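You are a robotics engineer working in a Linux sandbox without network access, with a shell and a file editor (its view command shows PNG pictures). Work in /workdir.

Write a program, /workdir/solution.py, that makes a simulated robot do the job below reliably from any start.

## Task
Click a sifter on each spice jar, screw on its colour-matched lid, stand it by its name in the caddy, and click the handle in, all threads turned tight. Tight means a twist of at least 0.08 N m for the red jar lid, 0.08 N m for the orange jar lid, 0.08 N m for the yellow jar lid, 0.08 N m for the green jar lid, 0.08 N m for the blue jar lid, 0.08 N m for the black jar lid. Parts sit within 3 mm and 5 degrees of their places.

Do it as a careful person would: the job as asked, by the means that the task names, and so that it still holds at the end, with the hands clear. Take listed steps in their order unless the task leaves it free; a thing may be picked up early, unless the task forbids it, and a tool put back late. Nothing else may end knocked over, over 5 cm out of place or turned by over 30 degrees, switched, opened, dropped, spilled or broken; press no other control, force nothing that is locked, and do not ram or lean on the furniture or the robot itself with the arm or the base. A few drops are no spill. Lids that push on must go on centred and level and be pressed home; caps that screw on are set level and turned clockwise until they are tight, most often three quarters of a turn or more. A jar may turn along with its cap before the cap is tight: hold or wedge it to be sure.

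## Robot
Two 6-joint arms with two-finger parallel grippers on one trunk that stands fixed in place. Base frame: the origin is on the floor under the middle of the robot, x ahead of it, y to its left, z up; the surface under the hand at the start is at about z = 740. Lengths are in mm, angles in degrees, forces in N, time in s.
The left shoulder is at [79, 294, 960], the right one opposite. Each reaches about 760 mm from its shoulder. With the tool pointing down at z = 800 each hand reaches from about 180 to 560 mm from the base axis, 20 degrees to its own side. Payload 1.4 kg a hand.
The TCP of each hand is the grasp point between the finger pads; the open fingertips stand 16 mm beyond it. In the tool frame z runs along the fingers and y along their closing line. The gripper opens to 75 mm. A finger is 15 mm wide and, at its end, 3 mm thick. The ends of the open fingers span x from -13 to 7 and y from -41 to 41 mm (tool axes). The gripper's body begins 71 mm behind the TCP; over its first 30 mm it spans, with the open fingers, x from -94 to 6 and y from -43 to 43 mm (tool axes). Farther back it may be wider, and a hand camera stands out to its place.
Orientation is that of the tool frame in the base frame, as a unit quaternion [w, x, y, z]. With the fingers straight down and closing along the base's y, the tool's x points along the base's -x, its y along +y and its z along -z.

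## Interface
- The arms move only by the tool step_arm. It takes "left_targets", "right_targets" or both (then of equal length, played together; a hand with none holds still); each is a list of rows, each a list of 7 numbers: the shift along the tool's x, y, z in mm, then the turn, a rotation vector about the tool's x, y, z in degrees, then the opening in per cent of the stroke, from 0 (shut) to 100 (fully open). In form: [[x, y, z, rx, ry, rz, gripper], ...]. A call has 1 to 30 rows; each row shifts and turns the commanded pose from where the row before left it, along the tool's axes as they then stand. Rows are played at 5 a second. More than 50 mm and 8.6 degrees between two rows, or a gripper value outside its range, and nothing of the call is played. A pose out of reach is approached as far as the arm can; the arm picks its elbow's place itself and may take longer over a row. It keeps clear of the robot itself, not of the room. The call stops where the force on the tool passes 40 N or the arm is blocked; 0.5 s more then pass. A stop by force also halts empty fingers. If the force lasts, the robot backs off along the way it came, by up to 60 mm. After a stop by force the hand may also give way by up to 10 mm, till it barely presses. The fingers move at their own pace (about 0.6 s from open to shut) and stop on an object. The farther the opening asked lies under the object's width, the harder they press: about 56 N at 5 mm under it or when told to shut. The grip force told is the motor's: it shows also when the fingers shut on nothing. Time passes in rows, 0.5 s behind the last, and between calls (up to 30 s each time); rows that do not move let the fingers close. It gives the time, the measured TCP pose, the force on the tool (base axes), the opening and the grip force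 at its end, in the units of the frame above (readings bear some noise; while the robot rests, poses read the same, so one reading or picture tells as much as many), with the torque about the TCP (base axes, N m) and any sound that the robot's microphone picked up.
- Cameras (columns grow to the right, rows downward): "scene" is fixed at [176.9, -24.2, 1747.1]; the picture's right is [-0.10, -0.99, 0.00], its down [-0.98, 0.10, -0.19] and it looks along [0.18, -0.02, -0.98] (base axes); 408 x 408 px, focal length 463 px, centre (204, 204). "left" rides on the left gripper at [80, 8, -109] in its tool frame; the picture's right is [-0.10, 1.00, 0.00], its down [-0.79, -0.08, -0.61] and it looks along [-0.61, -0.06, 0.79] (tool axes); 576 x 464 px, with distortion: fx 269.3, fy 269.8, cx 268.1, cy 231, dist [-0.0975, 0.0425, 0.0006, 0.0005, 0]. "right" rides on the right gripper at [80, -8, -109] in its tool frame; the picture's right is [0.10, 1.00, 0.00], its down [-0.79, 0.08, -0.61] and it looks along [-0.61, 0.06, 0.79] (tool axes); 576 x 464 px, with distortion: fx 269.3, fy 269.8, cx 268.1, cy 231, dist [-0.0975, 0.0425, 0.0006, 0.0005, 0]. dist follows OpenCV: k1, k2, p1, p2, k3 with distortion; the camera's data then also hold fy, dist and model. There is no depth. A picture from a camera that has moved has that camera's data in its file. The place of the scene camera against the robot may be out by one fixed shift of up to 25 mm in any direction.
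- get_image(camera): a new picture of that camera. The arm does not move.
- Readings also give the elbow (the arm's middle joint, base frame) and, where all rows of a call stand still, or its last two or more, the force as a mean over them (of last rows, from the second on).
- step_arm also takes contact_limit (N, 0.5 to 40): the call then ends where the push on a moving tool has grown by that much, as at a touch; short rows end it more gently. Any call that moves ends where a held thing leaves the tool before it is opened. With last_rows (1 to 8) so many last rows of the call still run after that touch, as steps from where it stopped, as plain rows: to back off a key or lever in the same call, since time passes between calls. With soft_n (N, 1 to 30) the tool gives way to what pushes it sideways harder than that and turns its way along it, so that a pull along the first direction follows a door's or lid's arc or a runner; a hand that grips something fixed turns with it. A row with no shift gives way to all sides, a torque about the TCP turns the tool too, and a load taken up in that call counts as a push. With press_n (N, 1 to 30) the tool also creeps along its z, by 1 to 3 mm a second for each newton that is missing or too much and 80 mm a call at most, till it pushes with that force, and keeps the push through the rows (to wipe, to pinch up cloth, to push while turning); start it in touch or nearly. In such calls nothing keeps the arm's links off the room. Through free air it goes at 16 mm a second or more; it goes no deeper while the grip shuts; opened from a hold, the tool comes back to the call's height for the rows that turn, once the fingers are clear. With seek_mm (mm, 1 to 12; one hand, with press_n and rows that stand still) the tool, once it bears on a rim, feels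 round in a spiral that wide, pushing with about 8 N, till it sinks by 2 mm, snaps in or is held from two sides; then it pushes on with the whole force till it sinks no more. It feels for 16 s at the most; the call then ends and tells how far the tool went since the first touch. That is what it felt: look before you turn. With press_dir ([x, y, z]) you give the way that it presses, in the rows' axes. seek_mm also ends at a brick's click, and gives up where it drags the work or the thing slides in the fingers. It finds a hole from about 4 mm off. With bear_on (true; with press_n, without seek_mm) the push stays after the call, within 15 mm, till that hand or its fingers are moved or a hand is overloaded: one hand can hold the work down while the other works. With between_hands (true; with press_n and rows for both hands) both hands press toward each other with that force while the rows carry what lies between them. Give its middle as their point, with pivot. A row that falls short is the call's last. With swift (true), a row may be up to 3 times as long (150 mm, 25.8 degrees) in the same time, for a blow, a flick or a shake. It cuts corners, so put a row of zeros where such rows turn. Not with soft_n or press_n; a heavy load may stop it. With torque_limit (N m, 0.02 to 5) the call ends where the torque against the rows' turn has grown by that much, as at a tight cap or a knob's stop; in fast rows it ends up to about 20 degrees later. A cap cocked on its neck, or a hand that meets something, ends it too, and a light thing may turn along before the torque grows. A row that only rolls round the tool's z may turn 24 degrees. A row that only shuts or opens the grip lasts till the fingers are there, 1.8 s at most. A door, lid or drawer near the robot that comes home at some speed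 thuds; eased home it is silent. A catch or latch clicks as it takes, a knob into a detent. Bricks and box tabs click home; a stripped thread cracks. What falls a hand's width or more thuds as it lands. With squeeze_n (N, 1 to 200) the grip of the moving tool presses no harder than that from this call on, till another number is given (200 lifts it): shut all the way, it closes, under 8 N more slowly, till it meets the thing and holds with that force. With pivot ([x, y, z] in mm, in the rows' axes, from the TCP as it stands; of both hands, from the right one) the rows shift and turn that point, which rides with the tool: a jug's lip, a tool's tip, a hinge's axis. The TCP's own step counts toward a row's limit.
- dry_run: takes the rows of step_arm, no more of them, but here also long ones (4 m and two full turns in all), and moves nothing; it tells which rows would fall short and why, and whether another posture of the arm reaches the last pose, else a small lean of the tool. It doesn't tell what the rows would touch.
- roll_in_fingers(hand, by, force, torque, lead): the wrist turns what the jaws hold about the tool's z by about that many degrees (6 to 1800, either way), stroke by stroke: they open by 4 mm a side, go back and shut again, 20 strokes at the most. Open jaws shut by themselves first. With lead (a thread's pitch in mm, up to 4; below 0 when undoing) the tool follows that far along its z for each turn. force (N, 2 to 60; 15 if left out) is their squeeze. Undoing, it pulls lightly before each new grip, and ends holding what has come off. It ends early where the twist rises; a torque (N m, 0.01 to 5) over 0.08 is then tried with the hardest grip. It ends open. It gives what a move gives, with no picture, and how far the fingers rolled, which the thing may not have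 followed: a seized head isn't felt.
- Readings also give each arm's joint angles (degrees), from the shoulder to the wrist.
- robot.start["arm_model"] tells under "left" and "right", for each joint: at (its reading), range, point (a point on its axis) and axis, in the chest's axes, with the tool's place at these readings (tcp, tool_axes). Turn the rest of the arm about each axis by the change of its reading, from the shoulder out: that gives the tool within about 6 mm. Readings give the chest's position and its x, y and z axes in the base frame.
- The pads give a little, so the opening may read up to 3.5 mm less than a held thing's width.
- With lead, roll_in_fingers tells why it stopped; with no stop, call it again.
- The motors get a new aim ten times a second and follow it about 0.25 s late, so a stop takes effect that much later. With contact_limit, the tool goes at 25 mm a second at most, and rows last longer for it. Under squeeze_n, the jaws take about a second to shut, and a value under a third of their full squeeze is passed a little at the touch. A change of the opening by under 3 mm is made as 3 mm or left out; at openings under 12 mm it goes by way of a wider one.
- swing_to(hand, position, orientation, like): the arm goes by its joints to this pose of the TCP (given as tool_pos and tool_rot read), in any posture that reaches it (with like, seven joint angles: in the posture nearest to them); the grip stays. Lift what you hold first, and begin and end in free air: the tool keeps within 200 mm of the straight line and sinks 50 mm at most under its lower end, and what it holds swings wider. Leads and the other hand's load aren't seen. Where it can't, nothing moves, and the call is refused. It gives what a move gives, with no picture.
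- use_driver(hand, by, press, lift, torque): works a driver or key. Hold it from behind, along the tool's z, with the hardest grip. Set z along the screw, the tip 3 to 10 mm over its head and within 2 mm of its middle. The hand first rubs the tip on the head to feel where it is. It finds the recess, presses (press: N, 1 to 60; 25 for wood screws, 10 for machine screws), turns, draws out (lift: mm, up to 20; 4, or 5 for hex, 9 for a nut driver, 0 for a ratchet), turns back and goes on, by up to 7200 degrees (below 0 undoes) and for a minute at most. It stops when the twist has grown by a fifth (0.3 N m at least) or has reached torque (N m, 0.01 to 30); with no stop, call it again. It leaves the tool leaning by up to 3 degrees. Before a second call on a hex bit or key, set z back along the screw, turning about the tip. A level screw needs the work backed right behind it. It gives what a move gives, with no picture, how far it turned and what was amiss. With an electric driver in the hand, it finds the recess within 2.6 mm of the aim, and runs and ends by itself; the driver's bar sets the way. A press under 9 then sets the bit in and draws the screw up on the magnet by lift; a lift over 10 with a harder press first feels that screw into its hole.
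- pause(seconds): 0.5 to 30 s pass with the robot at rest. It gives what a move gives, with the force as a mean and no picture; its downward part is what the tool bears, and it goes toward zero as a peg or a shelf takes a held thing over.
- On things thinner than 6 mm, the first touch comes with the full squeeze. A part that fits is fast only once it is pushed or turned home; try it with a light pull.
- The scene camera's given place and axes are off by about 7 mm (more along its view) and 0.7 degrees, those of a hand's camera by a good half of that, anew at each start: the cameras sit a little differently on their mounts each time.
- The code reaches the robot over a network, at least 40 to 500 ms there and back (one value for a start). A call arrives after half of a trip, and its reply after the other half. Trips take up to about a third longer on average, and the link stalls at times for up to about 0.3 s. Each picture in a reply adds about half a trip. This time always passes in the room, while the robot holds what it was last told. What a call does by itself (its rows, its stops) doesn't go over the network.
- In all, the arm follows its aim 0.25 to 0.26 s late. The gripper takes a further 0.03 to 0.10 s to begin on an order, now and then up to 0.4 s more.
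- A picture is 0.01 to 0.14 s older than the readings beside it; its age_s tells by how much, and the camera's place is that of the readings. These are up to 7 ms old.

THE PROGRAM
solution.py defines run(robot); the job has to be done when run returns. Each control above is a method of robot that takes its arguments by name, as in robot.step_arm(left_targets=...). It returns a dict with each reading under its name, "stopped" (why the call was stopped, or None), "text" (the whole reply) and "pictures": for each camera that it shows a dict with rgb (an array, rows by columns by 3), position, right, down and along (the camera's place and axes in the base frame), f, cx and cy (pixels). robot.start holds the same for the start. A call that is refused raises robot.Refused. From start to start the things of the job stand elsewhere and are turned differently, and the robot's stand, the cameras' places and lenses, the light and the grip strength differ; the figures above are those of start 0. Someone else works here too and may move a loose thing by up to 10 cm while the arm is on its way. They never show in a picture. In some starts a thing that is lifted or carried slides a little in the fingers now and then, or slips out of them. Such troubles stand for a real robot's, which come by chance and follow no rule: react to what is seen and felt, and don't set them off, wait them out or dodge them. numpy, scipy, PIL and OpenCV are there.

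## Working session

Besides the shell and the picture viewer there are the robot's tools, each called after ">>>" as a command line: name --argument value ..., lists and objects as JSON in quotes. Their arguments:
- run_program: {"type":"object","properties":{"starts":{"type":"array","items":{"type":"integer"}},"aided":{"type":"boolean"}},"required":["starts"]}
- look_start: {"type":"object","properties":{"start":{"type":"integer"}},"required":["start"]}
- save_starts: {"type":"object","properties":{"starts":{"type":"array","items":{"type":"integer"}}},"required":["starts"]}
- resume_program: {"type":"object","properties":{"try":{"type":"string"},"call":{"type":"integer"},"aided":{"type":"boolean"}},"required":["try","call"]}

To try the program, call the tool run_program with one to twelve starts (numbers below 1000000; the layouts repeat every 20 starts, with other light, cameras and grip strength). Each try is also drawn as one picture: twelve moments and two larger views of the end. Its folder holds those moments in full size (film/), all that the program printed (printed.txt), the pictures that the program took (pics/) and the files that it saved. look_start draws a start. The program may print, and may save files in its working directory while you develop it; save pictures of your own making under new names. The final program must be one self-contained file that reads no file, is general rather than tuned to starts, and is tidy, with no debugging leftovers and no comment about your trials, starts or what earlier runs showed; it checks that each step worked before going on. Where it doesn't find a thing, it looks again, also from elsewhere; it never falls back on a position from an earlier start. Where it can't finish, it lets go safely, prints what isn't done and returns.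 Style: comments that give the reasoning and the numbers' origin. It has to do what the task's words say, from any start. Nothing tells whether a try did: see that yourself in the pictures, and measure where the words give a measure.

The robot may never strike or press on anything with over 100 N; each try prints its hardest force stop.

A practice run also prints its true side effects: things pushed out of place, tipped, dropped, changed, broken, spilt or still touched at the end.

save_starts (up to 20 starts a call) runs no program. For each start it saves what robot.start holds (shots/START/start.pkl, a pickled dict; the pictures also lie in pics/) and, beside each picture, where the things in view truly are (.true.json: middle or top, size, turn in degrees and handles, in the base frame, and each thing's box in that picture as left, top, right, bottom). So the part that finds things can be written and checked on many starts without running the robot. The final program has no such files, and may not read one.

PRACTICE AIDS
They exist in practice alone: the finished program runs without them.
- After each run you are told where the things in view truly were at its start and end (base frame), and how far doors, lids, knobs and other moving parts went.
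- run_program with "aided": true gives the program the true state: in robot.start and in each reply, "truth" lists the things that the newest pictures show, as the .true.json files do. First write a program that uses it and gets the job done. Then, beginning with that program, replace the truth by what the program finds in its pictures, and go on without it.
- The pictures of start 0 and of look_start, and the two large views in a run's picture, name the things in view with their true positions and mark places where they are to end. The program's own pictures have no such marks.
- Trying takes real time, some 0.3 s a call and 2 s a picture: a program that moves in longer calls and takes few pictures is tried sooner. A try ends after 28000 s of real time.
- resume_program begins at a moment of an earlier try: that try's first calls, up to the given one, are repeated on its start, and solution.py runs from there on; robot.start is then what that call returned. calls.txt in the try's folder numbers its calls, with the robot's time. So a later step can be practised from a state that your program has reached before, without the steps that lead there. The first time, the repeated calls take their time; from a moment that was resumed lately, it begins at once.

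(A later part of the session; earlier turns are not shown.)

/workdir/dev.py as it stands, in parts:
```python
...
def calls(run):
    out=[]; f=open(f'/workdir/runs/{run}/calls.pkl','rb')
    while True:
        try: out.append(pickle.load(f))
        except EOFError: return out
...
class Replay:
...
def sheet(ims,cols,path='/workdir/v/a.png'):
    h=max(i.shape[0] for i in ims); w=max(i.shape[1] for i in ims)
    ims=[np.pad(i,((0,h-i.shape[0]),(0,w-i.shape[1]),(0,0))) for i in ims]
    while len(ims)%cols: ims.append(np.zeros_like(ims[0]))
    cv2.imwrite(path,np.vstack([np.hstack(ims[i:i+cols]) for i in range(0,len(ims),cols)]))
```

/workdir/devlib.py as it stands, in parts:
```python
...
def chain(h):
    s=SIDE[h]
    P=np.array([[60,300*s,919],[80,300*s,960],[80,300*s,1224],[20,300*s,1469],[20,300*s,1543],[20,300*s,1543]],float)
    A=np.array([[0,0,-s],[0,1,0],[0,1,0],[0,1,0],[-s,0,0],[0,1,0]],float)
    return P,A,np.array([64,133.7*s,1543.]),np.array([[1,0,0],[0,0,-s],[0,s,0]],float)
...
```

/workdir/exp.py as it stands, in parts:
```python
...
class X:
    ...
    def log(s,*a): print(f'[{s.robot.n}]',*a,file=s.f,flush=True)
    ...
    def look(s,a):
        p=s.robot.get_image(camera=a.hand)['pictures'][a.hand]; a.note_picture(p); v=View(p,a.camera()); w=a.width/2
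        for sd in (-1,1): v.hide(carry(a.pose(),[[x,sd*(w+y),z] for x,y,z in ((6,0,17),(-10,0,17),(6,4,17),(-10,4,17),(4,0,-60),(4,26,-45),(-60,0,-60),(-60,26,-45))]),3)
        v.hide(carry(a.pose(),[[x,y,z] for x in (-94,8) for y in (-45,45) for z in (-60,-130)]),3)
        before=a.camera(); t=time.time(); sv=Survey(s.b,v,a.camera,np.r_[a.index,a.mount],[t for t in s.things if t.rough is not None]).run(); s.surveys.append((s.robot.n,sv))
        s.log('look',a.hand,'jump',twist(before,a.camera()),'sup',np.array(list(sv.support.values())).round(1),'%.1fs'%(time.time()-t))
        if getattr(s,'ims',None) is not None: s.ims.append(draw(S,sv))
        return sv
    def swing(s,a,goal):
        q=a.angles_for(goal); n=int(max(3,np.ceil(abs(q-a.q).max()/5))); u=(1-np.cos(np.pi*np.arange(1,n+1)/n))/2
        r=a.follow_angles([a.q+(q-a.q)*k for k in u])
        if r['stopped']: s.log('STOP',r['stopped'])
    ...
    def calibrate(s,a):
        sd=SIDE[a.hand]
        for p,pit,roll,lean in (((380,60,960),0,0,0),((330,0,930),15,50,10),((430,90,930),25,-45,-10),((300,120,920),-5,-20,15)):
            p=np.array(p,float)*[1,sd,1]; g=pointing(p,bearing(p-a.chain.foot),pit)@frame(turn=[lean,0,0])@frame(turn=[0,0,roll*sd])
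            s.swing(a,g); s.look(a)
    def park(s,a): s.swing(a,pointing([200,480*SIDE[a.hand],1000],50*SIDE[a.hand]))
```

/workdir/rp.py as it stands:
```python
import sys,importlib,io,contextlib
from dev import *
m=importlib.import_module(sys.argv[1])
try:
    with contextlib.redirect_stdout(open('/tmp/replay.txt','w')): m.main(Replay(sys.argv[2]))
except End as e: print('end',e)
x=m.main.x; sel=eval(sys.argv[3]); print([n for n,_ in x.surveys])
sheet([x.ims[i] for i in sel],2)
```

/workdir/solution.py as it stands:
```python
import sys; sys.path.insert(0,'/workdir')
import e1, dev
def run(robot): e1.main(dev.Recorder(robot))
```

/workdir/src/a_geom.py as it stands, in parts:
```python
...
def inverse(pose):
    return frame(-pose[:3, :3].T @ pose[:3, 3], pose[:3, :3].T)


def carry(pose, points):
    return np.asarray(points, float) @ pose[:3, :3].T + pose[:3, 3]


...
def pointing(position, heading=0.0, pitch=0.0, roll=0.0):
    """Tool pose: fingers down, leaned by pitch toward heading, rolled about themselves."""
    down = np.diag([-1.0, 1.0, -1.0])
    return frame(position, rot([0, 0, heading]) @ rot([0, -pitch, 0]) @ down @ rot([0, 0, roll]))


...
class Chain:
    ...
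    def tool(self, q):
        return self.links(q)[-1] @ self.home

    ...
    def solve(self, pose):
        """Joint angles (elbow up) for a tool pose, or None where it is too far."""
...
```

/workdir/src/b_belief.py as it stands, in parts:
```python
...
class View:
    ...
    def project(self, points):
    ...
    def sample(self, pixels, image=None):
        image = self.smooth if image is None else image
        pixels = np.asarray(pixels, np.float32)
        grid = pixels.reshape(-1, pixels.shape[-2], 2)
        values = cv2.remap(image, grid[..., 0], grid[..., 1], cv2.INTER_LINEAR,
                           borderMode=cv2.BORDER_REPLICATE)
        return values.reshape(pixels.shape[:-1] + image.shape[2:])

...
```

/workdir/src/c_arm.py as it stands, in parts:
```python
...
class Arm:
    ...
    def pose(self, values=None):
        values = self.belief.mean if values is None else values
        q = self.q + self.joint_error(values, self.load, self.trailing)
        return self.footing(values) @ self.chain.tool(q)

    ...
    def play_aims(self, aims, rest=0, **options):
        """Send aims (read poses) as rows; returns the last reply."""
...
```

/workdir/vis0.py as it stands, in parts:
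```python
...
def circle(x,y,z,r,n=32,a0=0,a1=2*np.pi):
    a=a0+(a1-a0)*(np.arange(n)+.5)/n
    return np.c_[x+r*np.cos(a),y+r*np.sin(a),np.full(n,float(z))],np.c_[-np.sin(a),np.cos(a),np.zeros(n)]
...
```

View /workdir/v/a.png

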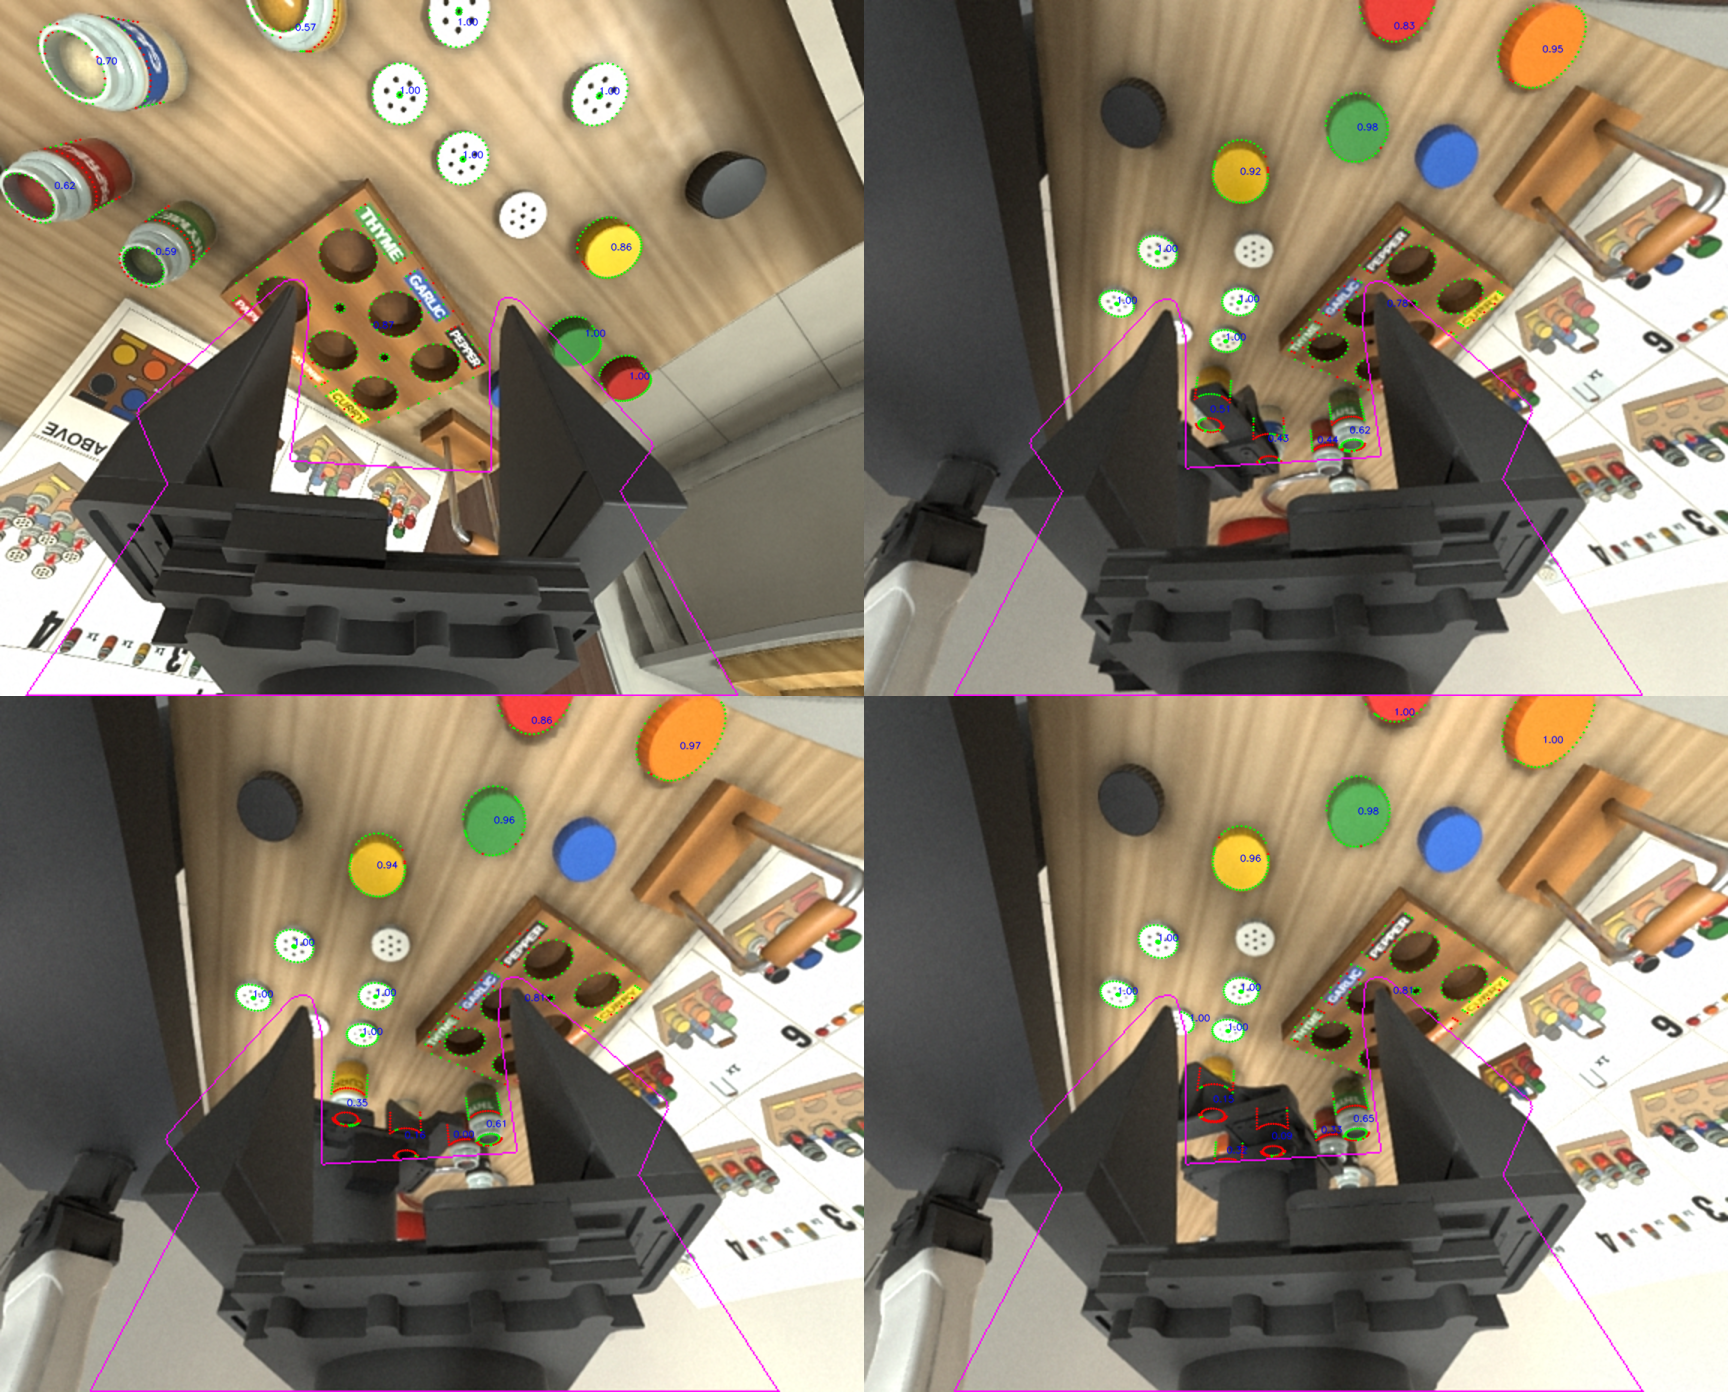

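```bash
cd /workdir; cat > e2.py <<'E'
from exp import *
def main(robot):
    x=X(robot); main.x=x; x.ims=None if isinstance(robot,Recorder) else []
    x.park(x.R); x.calibrate(x.L); a=x.L; x.park(a); x.calibrate(x.R); b=x.R; x.gp=[]
    x.swing(b,pointing([300,-40,850],0,0,0))
    x.swing(a,pointing([290,130,1000],-90,15))
    for roll in (0,45,90,-45,-70):
        x.swing(b,pointing([300,-40,850],0,0,roll)); sv=x.look(a); x.gp.append((sv.view,b.pose(),roll))
    x.swing(b,pointing([300,-40,850],0,0,0)); x.park(a)
    x.swing(b,pointing([330,-60,880],40,0,0))
    for j in (0,1,2,3,4):
        base=b.chain.solve(b.aim); q0=b.q.copy(); out=[]
        for d in list(np.arange(.2,1.41,.15))+list(np.arange(1.0,-.6,-.15)):
            b.play_aims([b.chain.tool(base+np.eye(6)[j]*d)],rest=0); out.append((d,(b.q-q0)[j]))
        x.log('J',j+1,'start',(base-q0)[j].round(2),' '.join('%.2f>%.2f'%o for o in out))
E
sed -i 's/e1/e2/g' solution.py
```

```text
(no output)
```

>>> run_program --starts '[0]' --aided true

```text
start 0: the program ran to its end; ended at 172 s after 133 calls; force stops 0; side effects: none; picture: runs/006_start0/film.png
truly, at the start (base frame, mm): spice caddy middle [507.0, -5.0, 755.0], turned 75.0 degrees; paprika jar middle [531.0, -250.0, 780.0], turned -115.0 degrees; cayenne jar middle [397.0, -361.0, 780.0], turned -12.0 degrees; curry jar middle [343.0, -175.0, 780.0], turned 26.0 degrees; thyme jar middle [531.0, -175.0, 780.0], turned -115.0 degrees; garlic jar middle [438.0, -244.0, 780.0], turned -80.0 degrees; pepper jar middle [593.0, -334.0, 780.0], turned -76.0 degrees; sifter middle [343.0, -101.0, 745.0], turned -4.0 degrees; red jar lid middle [382.0, 246.0, 751.0], turned 167.0 degrees; sifter middle [283.0, -103.0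, 745.0], turned -78.0 degrees; orange jar lid middle [492.0, 251.0, 751.0], turned 24.0 degrees; sifter middle [214.0, -76.0, 745.0], turned -71.0 degrees; yellow jar lid middle [312.0, 104.0, 751.0], turned 27.0 degrees; sifter middle [344.0, -38.0, 745.0], turned -86.0 degrees; green jar lid middle [390.0, 163.0, 751.0], turned 0.0 degrees; sifter middle [251.0, 3.0, 745.0], turned -86.0 degrees
truly, at the end (base frame, mm): spice caddy middle [507.0, -5.0, 755.0], turned 75.0 degrees; paprika jar middle [531.0, -250.0, 780.0], turned -115.0 degrees; cayenne jar middle [397.0, -361.0, 780.0], turned -12.0 degrees; curry jar middle [343.0, -175.0, 780.0], turned 26.0 degrees; thyme jar middle [531.0, -175.0, 780.0], turned -115.0 degrees; garlic jar middle [438.0, -244.0, 780.0], turned -80.0 degrees; pepper jar middle [593.0, -334.0, 780.0], turned -76.0 degrees; sifter middle [343.0, -101.0, 745.0], turned -4.0 degrees; red jar lid middle [382.0, 246.0, 751.0], turned 167.0 degrees; sifter middle [283.0, -103.0, 745.0], turned -78.0 degrees; orange jar lid middle [492.0, 251.0, 751.0], turned 24.0 degrees; sifter middle [214.0, -76.0, 745.0], turned -71.0 degrees; yellow jar lid middle [312.0, 104.0, 751.0], turned 27.0 degrees; sifter middle [344.0, -38.0, 745.0], turned -86.0 degrees; green jar lid middle [390.0, 163.0, 751.0], turned 0.0 degrees; sifter middle [251.0, 3.0, 745.0], turned -86.0 degrees
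```

```bash
cd /workdir; grep " J " runs/006_start0/log.txt; cat > an12.py <<'E'
import contextlib,e2
from dev import *
try:
    with contextlib.redirect_stdout(open('/tmp/replay.txt','w')): e2.main(Replay('006_start0',40))
except End as e: pass
S=e2.S; ims=[]; k=3
for v,T,roll in e2.main.x.gp:
    if roll not in (0,90,45): continue
    eye=S.carry(S.inverse(T),v.eye); print(roll,eye)
    u=np.arange(-120*k,120*k)/k; z=np.arange(-150*k,30*k)/k; U,Z=np.meshgrid(u,z)
    if roll==0: P=np.stack([U,0*U+np.sign(eye[1])*37.5,Z],-1)
    elif roll==90: P=np.stack([0*U+(0 if eye[0]>0 else -80),U,Z],-1)
    else: P=np.stack([U*.707-40,U*.707*-np.sign(eye[0]*eye[1]),Z],-1)
    im=v.sample(v.project(S.carry(T,P)),v.rgb)[:,:,::-1]; im=(255*(im/255.)**.55).astype(np.uint8).copy()
    for a in range(0,240*k,10*k):
        for b in range(0,180*k,10*k): cv2.circle(im,(a,b),1+(a==120*k or b==150*k),(0,0,255),-1)
    ims.append(im)
sheet(ims,2)
E
python3 an12.py
```

```text
[53] J 1 start 0.5 0.20>0.12 0.35>0.16 0.50>0.27 0.65>0.28 0.80>0.41 0.95>0.55 1.10>0.58 1.25>0.75 1.40>0.87 1.00>0.79 0.85>0.67 0.70>0.56 0.55>0.52 0.40>0.43 0.25>0.28 0.10>0.20 -0.05>-0.09 -0.20>-0.18 -0.35>-0.35 -0.50>-0.43
[73] J 2 start 8.82 0.20>-0.05 0.35>-0.05 0.50>0.01 0.65>0.06 0.80>0.11 0.95>0.04 1.10>0.06 1.25>0.32 1.40>0.31 1.00>0.31 0.85>0.30 0.70>0.31 0.55>0.28 0.40>0.22 0.25>0.27 0.10>0.22 -0.05>0.22 -0.20>0.11 -0.35>0.05 -0.50>-0.06
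[93] J 3 start -13.92 0.20>-0.10 0.35>-0.03 0.50>0.05 0.65>0.13 0.80>0.29 0.95>0.38 1.10>0.47 1.25>0.50 1.40>0.58 1.00>0.67 0.85>0.64 0.70>0.64 0.55>0.61 0.40>0.53 0.25>0.40 0.10>0.42 -0.05>0.12 -0.20>0.08 -0.35>0.05 -0.50>-0.07
[113] J 4 start 3.92 0.20>-0.08 0.35>-0.06 0.50>0.31 0.65>0.19 0.80>0.40 0.95>0.32 1.10>1.08 1.25>0.94 1.40>1.01 1.00>1.01 0.85>0.92 0.70>0.72 0.55>0.74 0.40>0.84 0.25>0.76 0.10>0.78 -0.05>0.41 -0.20>0.39 -0.35>0.39 -0.50>0.39
[133] J 5 start -0.73 0.20>0.00 0.35>0.00 0.50>0.64 0.65>0.57 0.80>0.64 0.95>0.98 1.10>0.99 1.25>0.89 1.40>1.14 1.00>1.14 0.85>1.08 0.70>1.08 0.55>1.05 0.40>1.02 0.25>1.02 0.10>1.05 -0.05>1.05 -0.20>1.05 -0.35>0.36 -0.50>0.42
0 [   2.16  278.69 -237.55]
45 [ 194.05  196.35 -234.83]
90 [ 269.41   60.07 -235.55]
```

View /workdir/v/a.png

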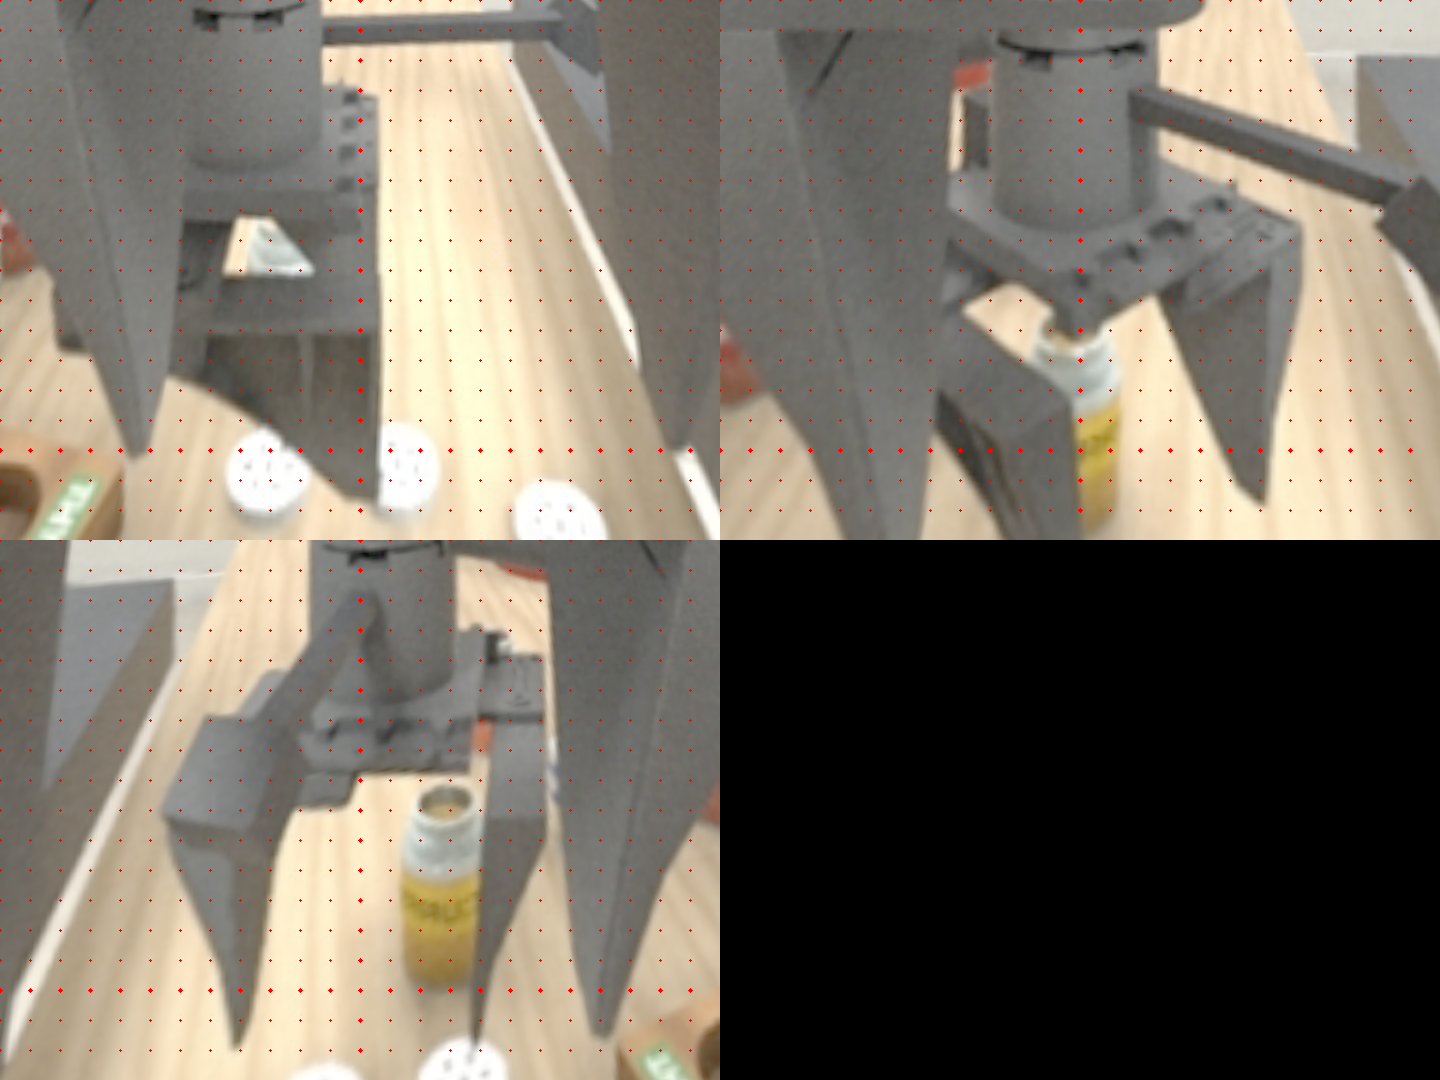

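```bash
cd /workdir
cat > cl.py <<'E'
import sys
from dev import *
STD=('clock','tool_pos','tool_rot','ft_force','mean force','torque:','grip_','joint angles','elbow:','chest','joints allow','taken')
def extra(r): return ' | '.join(l for l in r.get('text','').split('\n') if not (any(k in l[:32] for k in STD)))+r.get('refused','')
if __name__=='__main__':
    C=calls(sys.argv[1]); a,b=(int(sys.argv[2]),int(sys.argv[3])) if len(sys.argv)>2 else (0,10**9)
    for i,(n,kw,r) in enumerate(C):
        if not a<=i<=b: continue
        e=extra(r); h='left' if 'left_targets' in kw or kw.get('hand')=='left' else 'right'
        if len(sys.argv)>2 and 'clock' in r: print(i,n[:5],h[0],len(kw.get(h+'_targets',[])),{k:v for k,v in kw.items() if 'targets' not in k and k!='hand'},r['clock'],r[h+'_tool_pos'],'F',r[h+'_ft_force'],'T',r[h+'_torque'],'w',r[h+'_grip_width'],e)
        elif e: print(i,n,h,e)
E
python3 cl.py 006_start0 | head -20; python3 cl.py 006_start0 18 35
```

```text
25 step_arm right right hand out of reach, approached as far as the arm can: row 7 (row 7: joint 6 at its end (1 is at the shoulder); short by 0.0 mm and 3.0 degrees)
27 step_arm right right hand out of reach, approached as far as the arm can: row 20 (row 20: the arm would meet the other arm; short by 2.0 mm and 4.0 degrees)
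29 step_arm right right hand out of reach, approached as far as the arm can: row 2 (row 2: the arm would meet the other arm; short by 4.0 mm and 5.0 degrees)
19 step_ r 4 {} 44.7 [296.8, -37.8, 853.0] F [-0.7, -1.3, 1.0] T [-0.07, 0.0, 0.04] w 74.9 
20 step_ l 28 {} 51.1 [292.2, 122.9, 1002.5] F [-1.1, 1.5, -1.6] T [-0.01, 0.02, 0.01] w 74.9 
21 step_ r 3 {} 52.4 [296.7, -39.0, 851.9] F [-1.4, -1.3, 0.1] T [-0.01, 0.0, 0.01] w 74.9 
23 step_ r 9 {} 55.5 [296.4, -33.7, 852.4] F [1.6, 1.7, 0.7] T [-0.04, 0.01, 0.01] w 74.9 
25 step_ r 10 {} 58.2 [295.8, -32.9, 852.2] F [0.9, 1.7, -0.7] T [-0.01, -0.01, 0.04] w 74.9 right hand out of reach, approached as far as the arm can: row 7 (row 7: joint 6 at its end (1 is at the shoulder); short by 0.0 mm and 3.0 degrees)
27 step_ r 25 {} 63.5 [284.6, -34.4, 851.1] F [-0.4, -1.5, 0.1] T [0.03, 0.0, -0.01] w 74.9 right hand out of reach, approached as far as the arm can: row 20 (row 20: the arm would meet the other arm; short by 2.0 mm and 4.0 degrees)
29 step_ r 6 {} 65.2 [273.9, -32.4, 849.6] F [1.7, 1.0, -0.9] T [-0.01, 0.01, 0.0] w 74.9 right hand out of reach, approached as far as the arm can: row 2 (row 2: the arm would meet the other arm; short by 4.0 mm and 5.0 degrees)
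31 step_ r 11 {} 68.7 [270.5, -35.7, 853.5] F [0.9, 1.4, -0.5] T [-0.01, 0.06, 0.03] w 74.9 
32 step_ l 28 {} 75.0 [192.2, 487.6, 1003.1] F [0.5, 1.9, 1.1] T [-0.01, -0.02, -0.02] w 74.9 
33 step_ r 18 {} 79.3 [289.7, -69.3, 879.1] F [-2.9, -2.1, -0.4] T [0.02, -0.01, -0.03] w 74.9 
34 step_ r 1 {} 80.3 [289.2, -68.9, 879.3] F [-3.1, -2.4, -0.5] T [-0.01, -0.05, 0.01] w 74.9 
35 step_ r 1 {} 81.2 [289.5, -68.4, 879.1] F [-1.1, -1.7, 0.5] T [-0.01, -0.02, 0.01] w 74.9 
```

```bash
cd /workdir && ls && wc -l src/*.py *.py
```

```text
__pycache__
an1.py
an10.py
an11.py
an12.py
an2.py
an3.py
an4.py
an5.py
an6.py
an7.py
an8.py
an9.py
cl.py
dev.py
devlib.py
e1.py
e2.py
exp.py
kin0.py
pics
rp.py
runs
shots
solution.py
src
start0
tab.py
v
vis0.py
  180 src/a_geom.py
  142 src/b_belief.py
  176 src/c_arm.py
  293 src/d_measure.py
   14 an1.py
   24 an10.py
   18 an11.py
   18 an12.py
    9 an2.py
   30 an3.py
   12 an4.py
   39 an5.py
   33 an6.py
   14 an7.py
   43 an8.py
   21 an9.py
   11 cl.py
   58 dev.py
   78 devlib.py
   20 e1.py
   15 e2.py
   34 exp.py
   19 kin0.py
    8 rp.py
    3 solution.py
   16 tab.py
   99 vis0.py
 1427 total
```

```bash
cd /workdir && cat src/a_geom.py src/b_belief.py
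```

```text
import itertools

import cv2
import numpy as np
from scipy import ndimage

SIDE = {"left": 1, "right": -1}
TABLE = 740.0
UP = np.array([0.0, 0.0, 1.0])


# --------------------------------------------------------------------------
# Poses: 4 x 4 matrices, mm and degrees
# --------------------------------------------------------------------------

def rot(vector):
    return cv2.Rodrigues(np.radians(np.asarray(vector, float)))[0]


def rotvec(matrix):
    """Rotation vector of a matrix, exact for tiny turns too."""
    skew = np.array([matrix[2, 1] - matrix[1, 2], matrix[0, 2] - matrix[2, 0],
                     matrix[1, 0] - matrix[0, 1]]) / 2
    sine, cosine = np.linalg.norm(skew), (np.trace(matrix) - 1) / 2
    if cosine < -0.9:
        return np.degrees(cv2.Rodrigues(np.ascontiguousarray(matrix))[0].ravel())
    return np.degrees(skew * (np.arctan2(sine, cosine) / sine if sine > 1e-12 else 1))


def frame(position=(0, 0, 0), turn=(0, 0, 0)):
    pose = np.eye(4)
    pose[:3, :3] = turn if np.ndim(turn) == 2 else rot(turn)
    pose[:3, 3] = position
    return pose


def inverse(pose):
    return frame(-pose[:3, :3].T @ pose[:3, 3], pose[:3, :3].T)


def carry(pose, points):
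    return np.asarray(points, float) @ pose[:3, :3].T + pose[:3, 3]


def shifted(pose, shift):
    return frame(shift) @ pose


def raised(pose, height):
    return shifted(pose, UP * height)


def twist(start, end):
    """Shift and turn from one pose to another, in base axes."""
    return np.r_[end[:3, 3] - start[:3, 3], rotvec(end[:3, :3] @ start[:3, :3].T)]


def nudged(pose, step):
    return frame(pose[:3, 3] + step[:3], rot(step[3:]) @ pose[:3, :3])


def line(start, end, mm=25.0, degrees=7.0):
    """Evenly spaced poses after start, up to and including end."""
    step = twist(start, end)
    count = int(max(1, np.ceil(np.linalg.norm(step[:3]) / mm),
                    np.ceil(np.linalg.norm(step[3:]) / degrees)))
    return [nudged(start, step * (i + 1) / count) for i in range(count)]


def pointing(position, heading=0.0, pitch=0.0, roll=0.0):
    """Tool pose: fingers down, leaned by pitch toward heading, rolled about themselves."""
    down = np.diag([-1.0, 1.0, -1.0])
    return frame(position, rot([0, 0, heading]) @ rot([0, -pitch, 0]) @ down @ rot([0, 0, roll]))


def bearing(vector):
    return np.degrees(np.arctan2(vector[1], vector[0]))


def wrapped(angle, period=360.0):
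    return (angle + period / 2) % period - period / 2


def lean_of(pose):
    return np.degrees(np.arccos(np.clip(pose[2, 2], -1, 1)))


def apart(a, b):
    """Distance in the table's plane between two poses or points."""
    a, b = (np.asarray(v)[:2, 3] if np.ndim(v) == 2 else np.asarray(v)[:2] for v in (a, b))
    return float(np.linalg.norm(a - b))


# --------------------------------------------------------------------------
# The arm's nominal geometry: robot.start["arm_model"] turned to zero angles
# --------------------------------------------------------------------------

JOINT_RANGE = np.array([[-148, 173], [-88, 118], [2, 175], [-88, 88], [2, 178], [-118, 118]], float)
UPPER_ARM, FOREARM, WRIST = 264.0, np.hypot(60, 245), 74.0
ELBOW_BEND = np.arctan2(60, 245)            # the forearm is cranked by 60 mm
TCP_FROM_WRIST = np.array([44.0, 0.0, 166.3])
# Link, centre of mass (x, inward, z at zero angles) and kg: rough figures, which only
# shape how the sag varies with posture; its size is estimated from the pictures.
MASSES = ((1, (80, 0, 1092), 1.47), (2, (40, 0, 1370), 0.98), (3, (20, 0, 1520), 0.47),
          (4, (20, 0, 1543), 0.4), (5, (20, 70, 1543), 0.7))


class Chain:
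    def __init__(self, hand):
        side = self.side = SIDE[hand]
        self.foot = np.array([60.0, 300.0 * side, 960.0])
        self.points = np.array([[x, 300 * side, z] for x, z in (
            (60, 919), (80, 960), (80, 1224), (20, 1469), (20, 1543), (20, 1543))], float)
        self.axes = np.array([[0, 0, -side], [0, 1, 0], [0, 1, 0], [0, 1, 0],
                              [-side, 0, 0], [0, 1, 0]], float)
        self.home = frame([64, 133.7 * side, 1543],
                          np.array([[1, 0, 0], [0, 0, -side], [0, side, 0]], float))

    def links(self, q):
        pose, poses = np.eye(4), []
        for point, axis, angle in zip(self.points, self.axes, q):
            turn = rot(axis * angle)
            pose = pose @ frame(point - turn @ point, turn)
            poses.append(pose)
        return poses

    def tool(self, q):
        return self.links(q)[-1] @ self.home

    def joint_lines(self, q):
        """A point on each joint's axis and its direction, and the links' poses."""
        links = self.links(q)
        points = np.array([carry(pose, p) for pose, p in zip(links, self.points)])
        axes = np.array([pose[:3, :3] @ a for pose, a in zip(links, self.axes)])
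        return points, axes, links

    def torques(self, q, force, point):
        """Joint torques (N m) that a force at a point gives."""
        points, axes, _ = self.joint_lines(q)
        return (axes * np.cross((point - points) / 1000, force)).sum(1)

    def gravity(self, q):
        points, axes, links = self.joint_lines(q)
        total = np.zeros(6)
        for link, (x, inward, z), mass in MASSES:
            arm = (carry(links[link], [x, (300 - inward) * self.side, z]) - points) / 1000
            total[:link + 1] += (9.81 * mass * (axes[:, 1] * arm[:, 0] - axes[:, 0] * arm[:, 1]))[:link + 1]
        return total

    def solve(self, pose):
        """Joint angles (elbow up) for a tool pose, or None where it is too far."""
        turn = pose[:3, :3]
        wrist = pose[:3, 3] - turn @ TCP_FROM_WRIST - self.foot
        swing = np.arctan2(wrist[1], wrist[0])
        ahead = np.array([np.cos(swing), np.sin(swing), 0])
        aside = np.array([-ahead[1], ahead[0], 0])
        fingers = turn[:, 2]
        pitch = np.arctan2(fingers @ ahead, fingers[2]) % (2 * np.pi)
        out = wrist @ ahead - 20 - WRIST * np.sin(pitch)
        high = wrist[2] - WRIST * np.cos(pitch)
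        cosine = (out ** 2 + high ** 2 - UPPER_ARM ** 2 - FOREARM ** 2) / (2 * UPPER_ARM * FOREARM)
        if abs(cosine) > 1:
            return None
        bend = np.arccos(cosine)
        shoulder = np.arctan2(out, high) - np.arctan2(FOREARM * np.sin(bend), UPPER_ARM + FOREARM * cosine)
        elbow = bend + ELBOW_BEND
        pitch_axis = np.cos(pitch) * ahead - np.sin(pitch) * UP
        roll = np.arctan2(pitch_axis @ turn[:, 1], pitch_axis @ turn[:, 0])
        return np.degrees([-self.side * swing, shoulder, elbow, pitch - shoulder - elbow,
                           np.pi / 2 + self.side * np.arcsin(np.clip(fingers @ aside, -1, 1)),
                           self.side * roll])


def slack(q):
    """Degrees to the nearest joint limit. A straight elbow counts as one, at half weight,
    since the last degrees before it gain no reach and make the arm hard to steer."""
    if q is None:
        return -90.0
    return min((q - JOINT_RANGE[:, 0]).min(), (JOINT_RANGE[:, 1] - q).min(),
               (q[2] - np.degrees(ELBOW_BEND)) / 2)


# --------------------------------------------------------------------------
# Belief: one Kalman filter over the arms' errors, the cameras' and all places
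# --------------------------------------------------------------------------

class Belief:
    def __init__(self):
        self.mean = np.zeros(0)
        self.cov = np.zeros((0, 0))

    def add(self, spread, mean=0.0):
        spread = np.asarray(spread, float)
        index = np.arange(len(self.mean), len(self.mean) + len(spread))
        self.mean = np.r_[self.mean, np.zeros(len(spread))]
        self.cov = np.pad(self.cov, (0, len(spread)))
        self.reset(index, spread, mean)
        return index

    def reset(self, index, spread, mean=0.0):
        self.mean[index] = mean
        self.cov[index] = 0
        self.cov[:, index] = 0
        self.cov[index, index] = np.square(spread)

    def loosen(self, index, spread):
        self.cov[index, index] += np.square(spread)

    def fade(self, index, keep, spread):
        """Let values that wander about zero lose all but the share keep of what was known."""
        self.mean[index] *= keep
        self.cov[index] *= keep[:, None]
        self.cov[:, index] *= keep
        self.loosen(index, np.sqrt(1 - keep ** 2) * spread)

    def slopes(self, pose_of, index):
        """How a pose (a function of the values) shifts and turns with each value."""
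        pose, result = pose_of(self.mean), np.zeros((6, len(self.mean)))
        for i in index:
            values = self.mean.copy()
            values[i] += 1e-3
            result[:, i] = twist(pose, pose_of(values)) / 1e-3
        return result


class Thing:
    """A rigid thing: a rough pose, in the base frame or in a hand, and a correction to it.
    Its origin is the middle of its underside."""

    ON_TABLE = np.array([1, 1, 0.01, 0.01, 0.01, 1])

    def __init__(self, belief, kind, colour=None):
        self.belief, self.kind, self.colour = belief, kind, colour
        self.index = belief.add(np.zeros(6))
        self.rough = None       # None while its place is unknown
        self.holder = None
        self.top = None         # of a jar: None, "sifter" or "lid"

    def __str__(self):
        return " ".join(filter(None, (self.colour, self.kind)))

    def stand(self, x, y, yaw=0.0, spread=2.0, z=TABLE):
        self.put(frame([x, y, z], [0, 0, yaw]), self.ON_TABLE * spread)

    def put(self, pose, spread, holder=None):
        self.rough, self.holder = pose, holder
        self.belief.reset(self.index, spread)

    def local(self, values=None):
        values = self.belief.mean if values is None else values
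        return nudged(self.rough, values[self.index])

    def pose(self, values=None):
        local = self.local(values)
        return local if self.holder is None else self.holder.pose(values) @ local

    @property
    def at(self):
        return self.pose()[:3, 3]

    @property
    def depends_on(self):
        return self.index if self.holder is None else np.r_[self.index, self.holder.index]


# --------------------------------------------------------------------------
# Cameras
# --------------------------------------------------------------------------

def given_pose(picture):
    u, _, v = np.linalg.svd(np.array([picture["right"], picture["down"], picture["along"]], float).T)
    return frame(picture["position"], u @ v)


class View:
    """A picture with its lens and the best known pose of its camera."""

    def __init__(self, picture, pose):
        self.rgb = np.ascontiguousarray(picture["rgb"])
        self.smooth = cv2.GaussianBlur(self.rgb.astype(np.float32), (0, 0), 0.6)
        self.focal = np.array([picture["f"], picture.get("fy", picture["f"])], float)
        self.centre = np.array([picture["cx"], picture["cy"]], float)
        self.dist = np.array(picture.get("dist", np.zeros(5)), float)
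        self.pose = pose
        self.hidden = np.zeros(self.rgb.shape[:2], np.uint8)

    @property
    def eye(self):
        return self.pose[:3, 3]

    def project(self, points):
        local = (np.asarray(points, float) - self.eye) @ self.pose[:3, :3]
        depth = np.maximum(local[..., 2], 1.0)
        x, y = np.clip(local[..., 0] / depth, -3, 3), np.clip(local[..., 1] / depth, -3, 3)
        k1, k2, p1, p2, k3 = self.dist
        r = x * x + y * y
        gain = 1 + r * (k1 + r * (k2 + r * k3))
        return np.stack([x * gain + 2 * p1 * x * y + p2 * (r + 2 * x * x),
                         y * gain + p1 * (r + 2 * y * y) + 2 * p2 * x * y], -1) * self.focal + self.centre

    def sample(self, pixels, image=None):
        image = self.smooth if image is None else image
        pixels = np.asarray(pixels, np.float32)
        grid = pixels.reshape(-1, pixels.shape[-2], 2)
        values = cv2.remap(image, grid[..., 0], grid[..., 1], cv2.INTER_LINEAR,
                           borderMode=cv2.BORDER_REPLICATE)
        return values.reshape(pixels.shape[:-1] + image.shape[2:])

    def shows(self, pixels, border=3):
        height, width = self.hidden.shape
        inside = ((pixels > border) & (pixels < [width - 1 - border, height - 1 - border])).all(-1)
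        return inside & (self.sample(pixels, self.hidden) == 0)

    def hide(self, corners, grow):
        """Mask the convex body with these corners."""
        mix = np.linspace(0, 1, 5)[:, None, None, None]
        points = (mix * corners[:, None] + (1 - mix) * corners[None]).reshape(-1, 3)
        points = points[(points - self.eye) @ self.pose[:3, 2] > 10]
        if len(points):
            hull = cv2.convexHull(np.clip(self.project(points), -3000, 3000).astype(np.int32))
            cv2.fillConvexPoly(self.hidden, hull, 255)
            cv2.polylines(self.hidden, [hull], True, 255, 2 * grow + 1)
```

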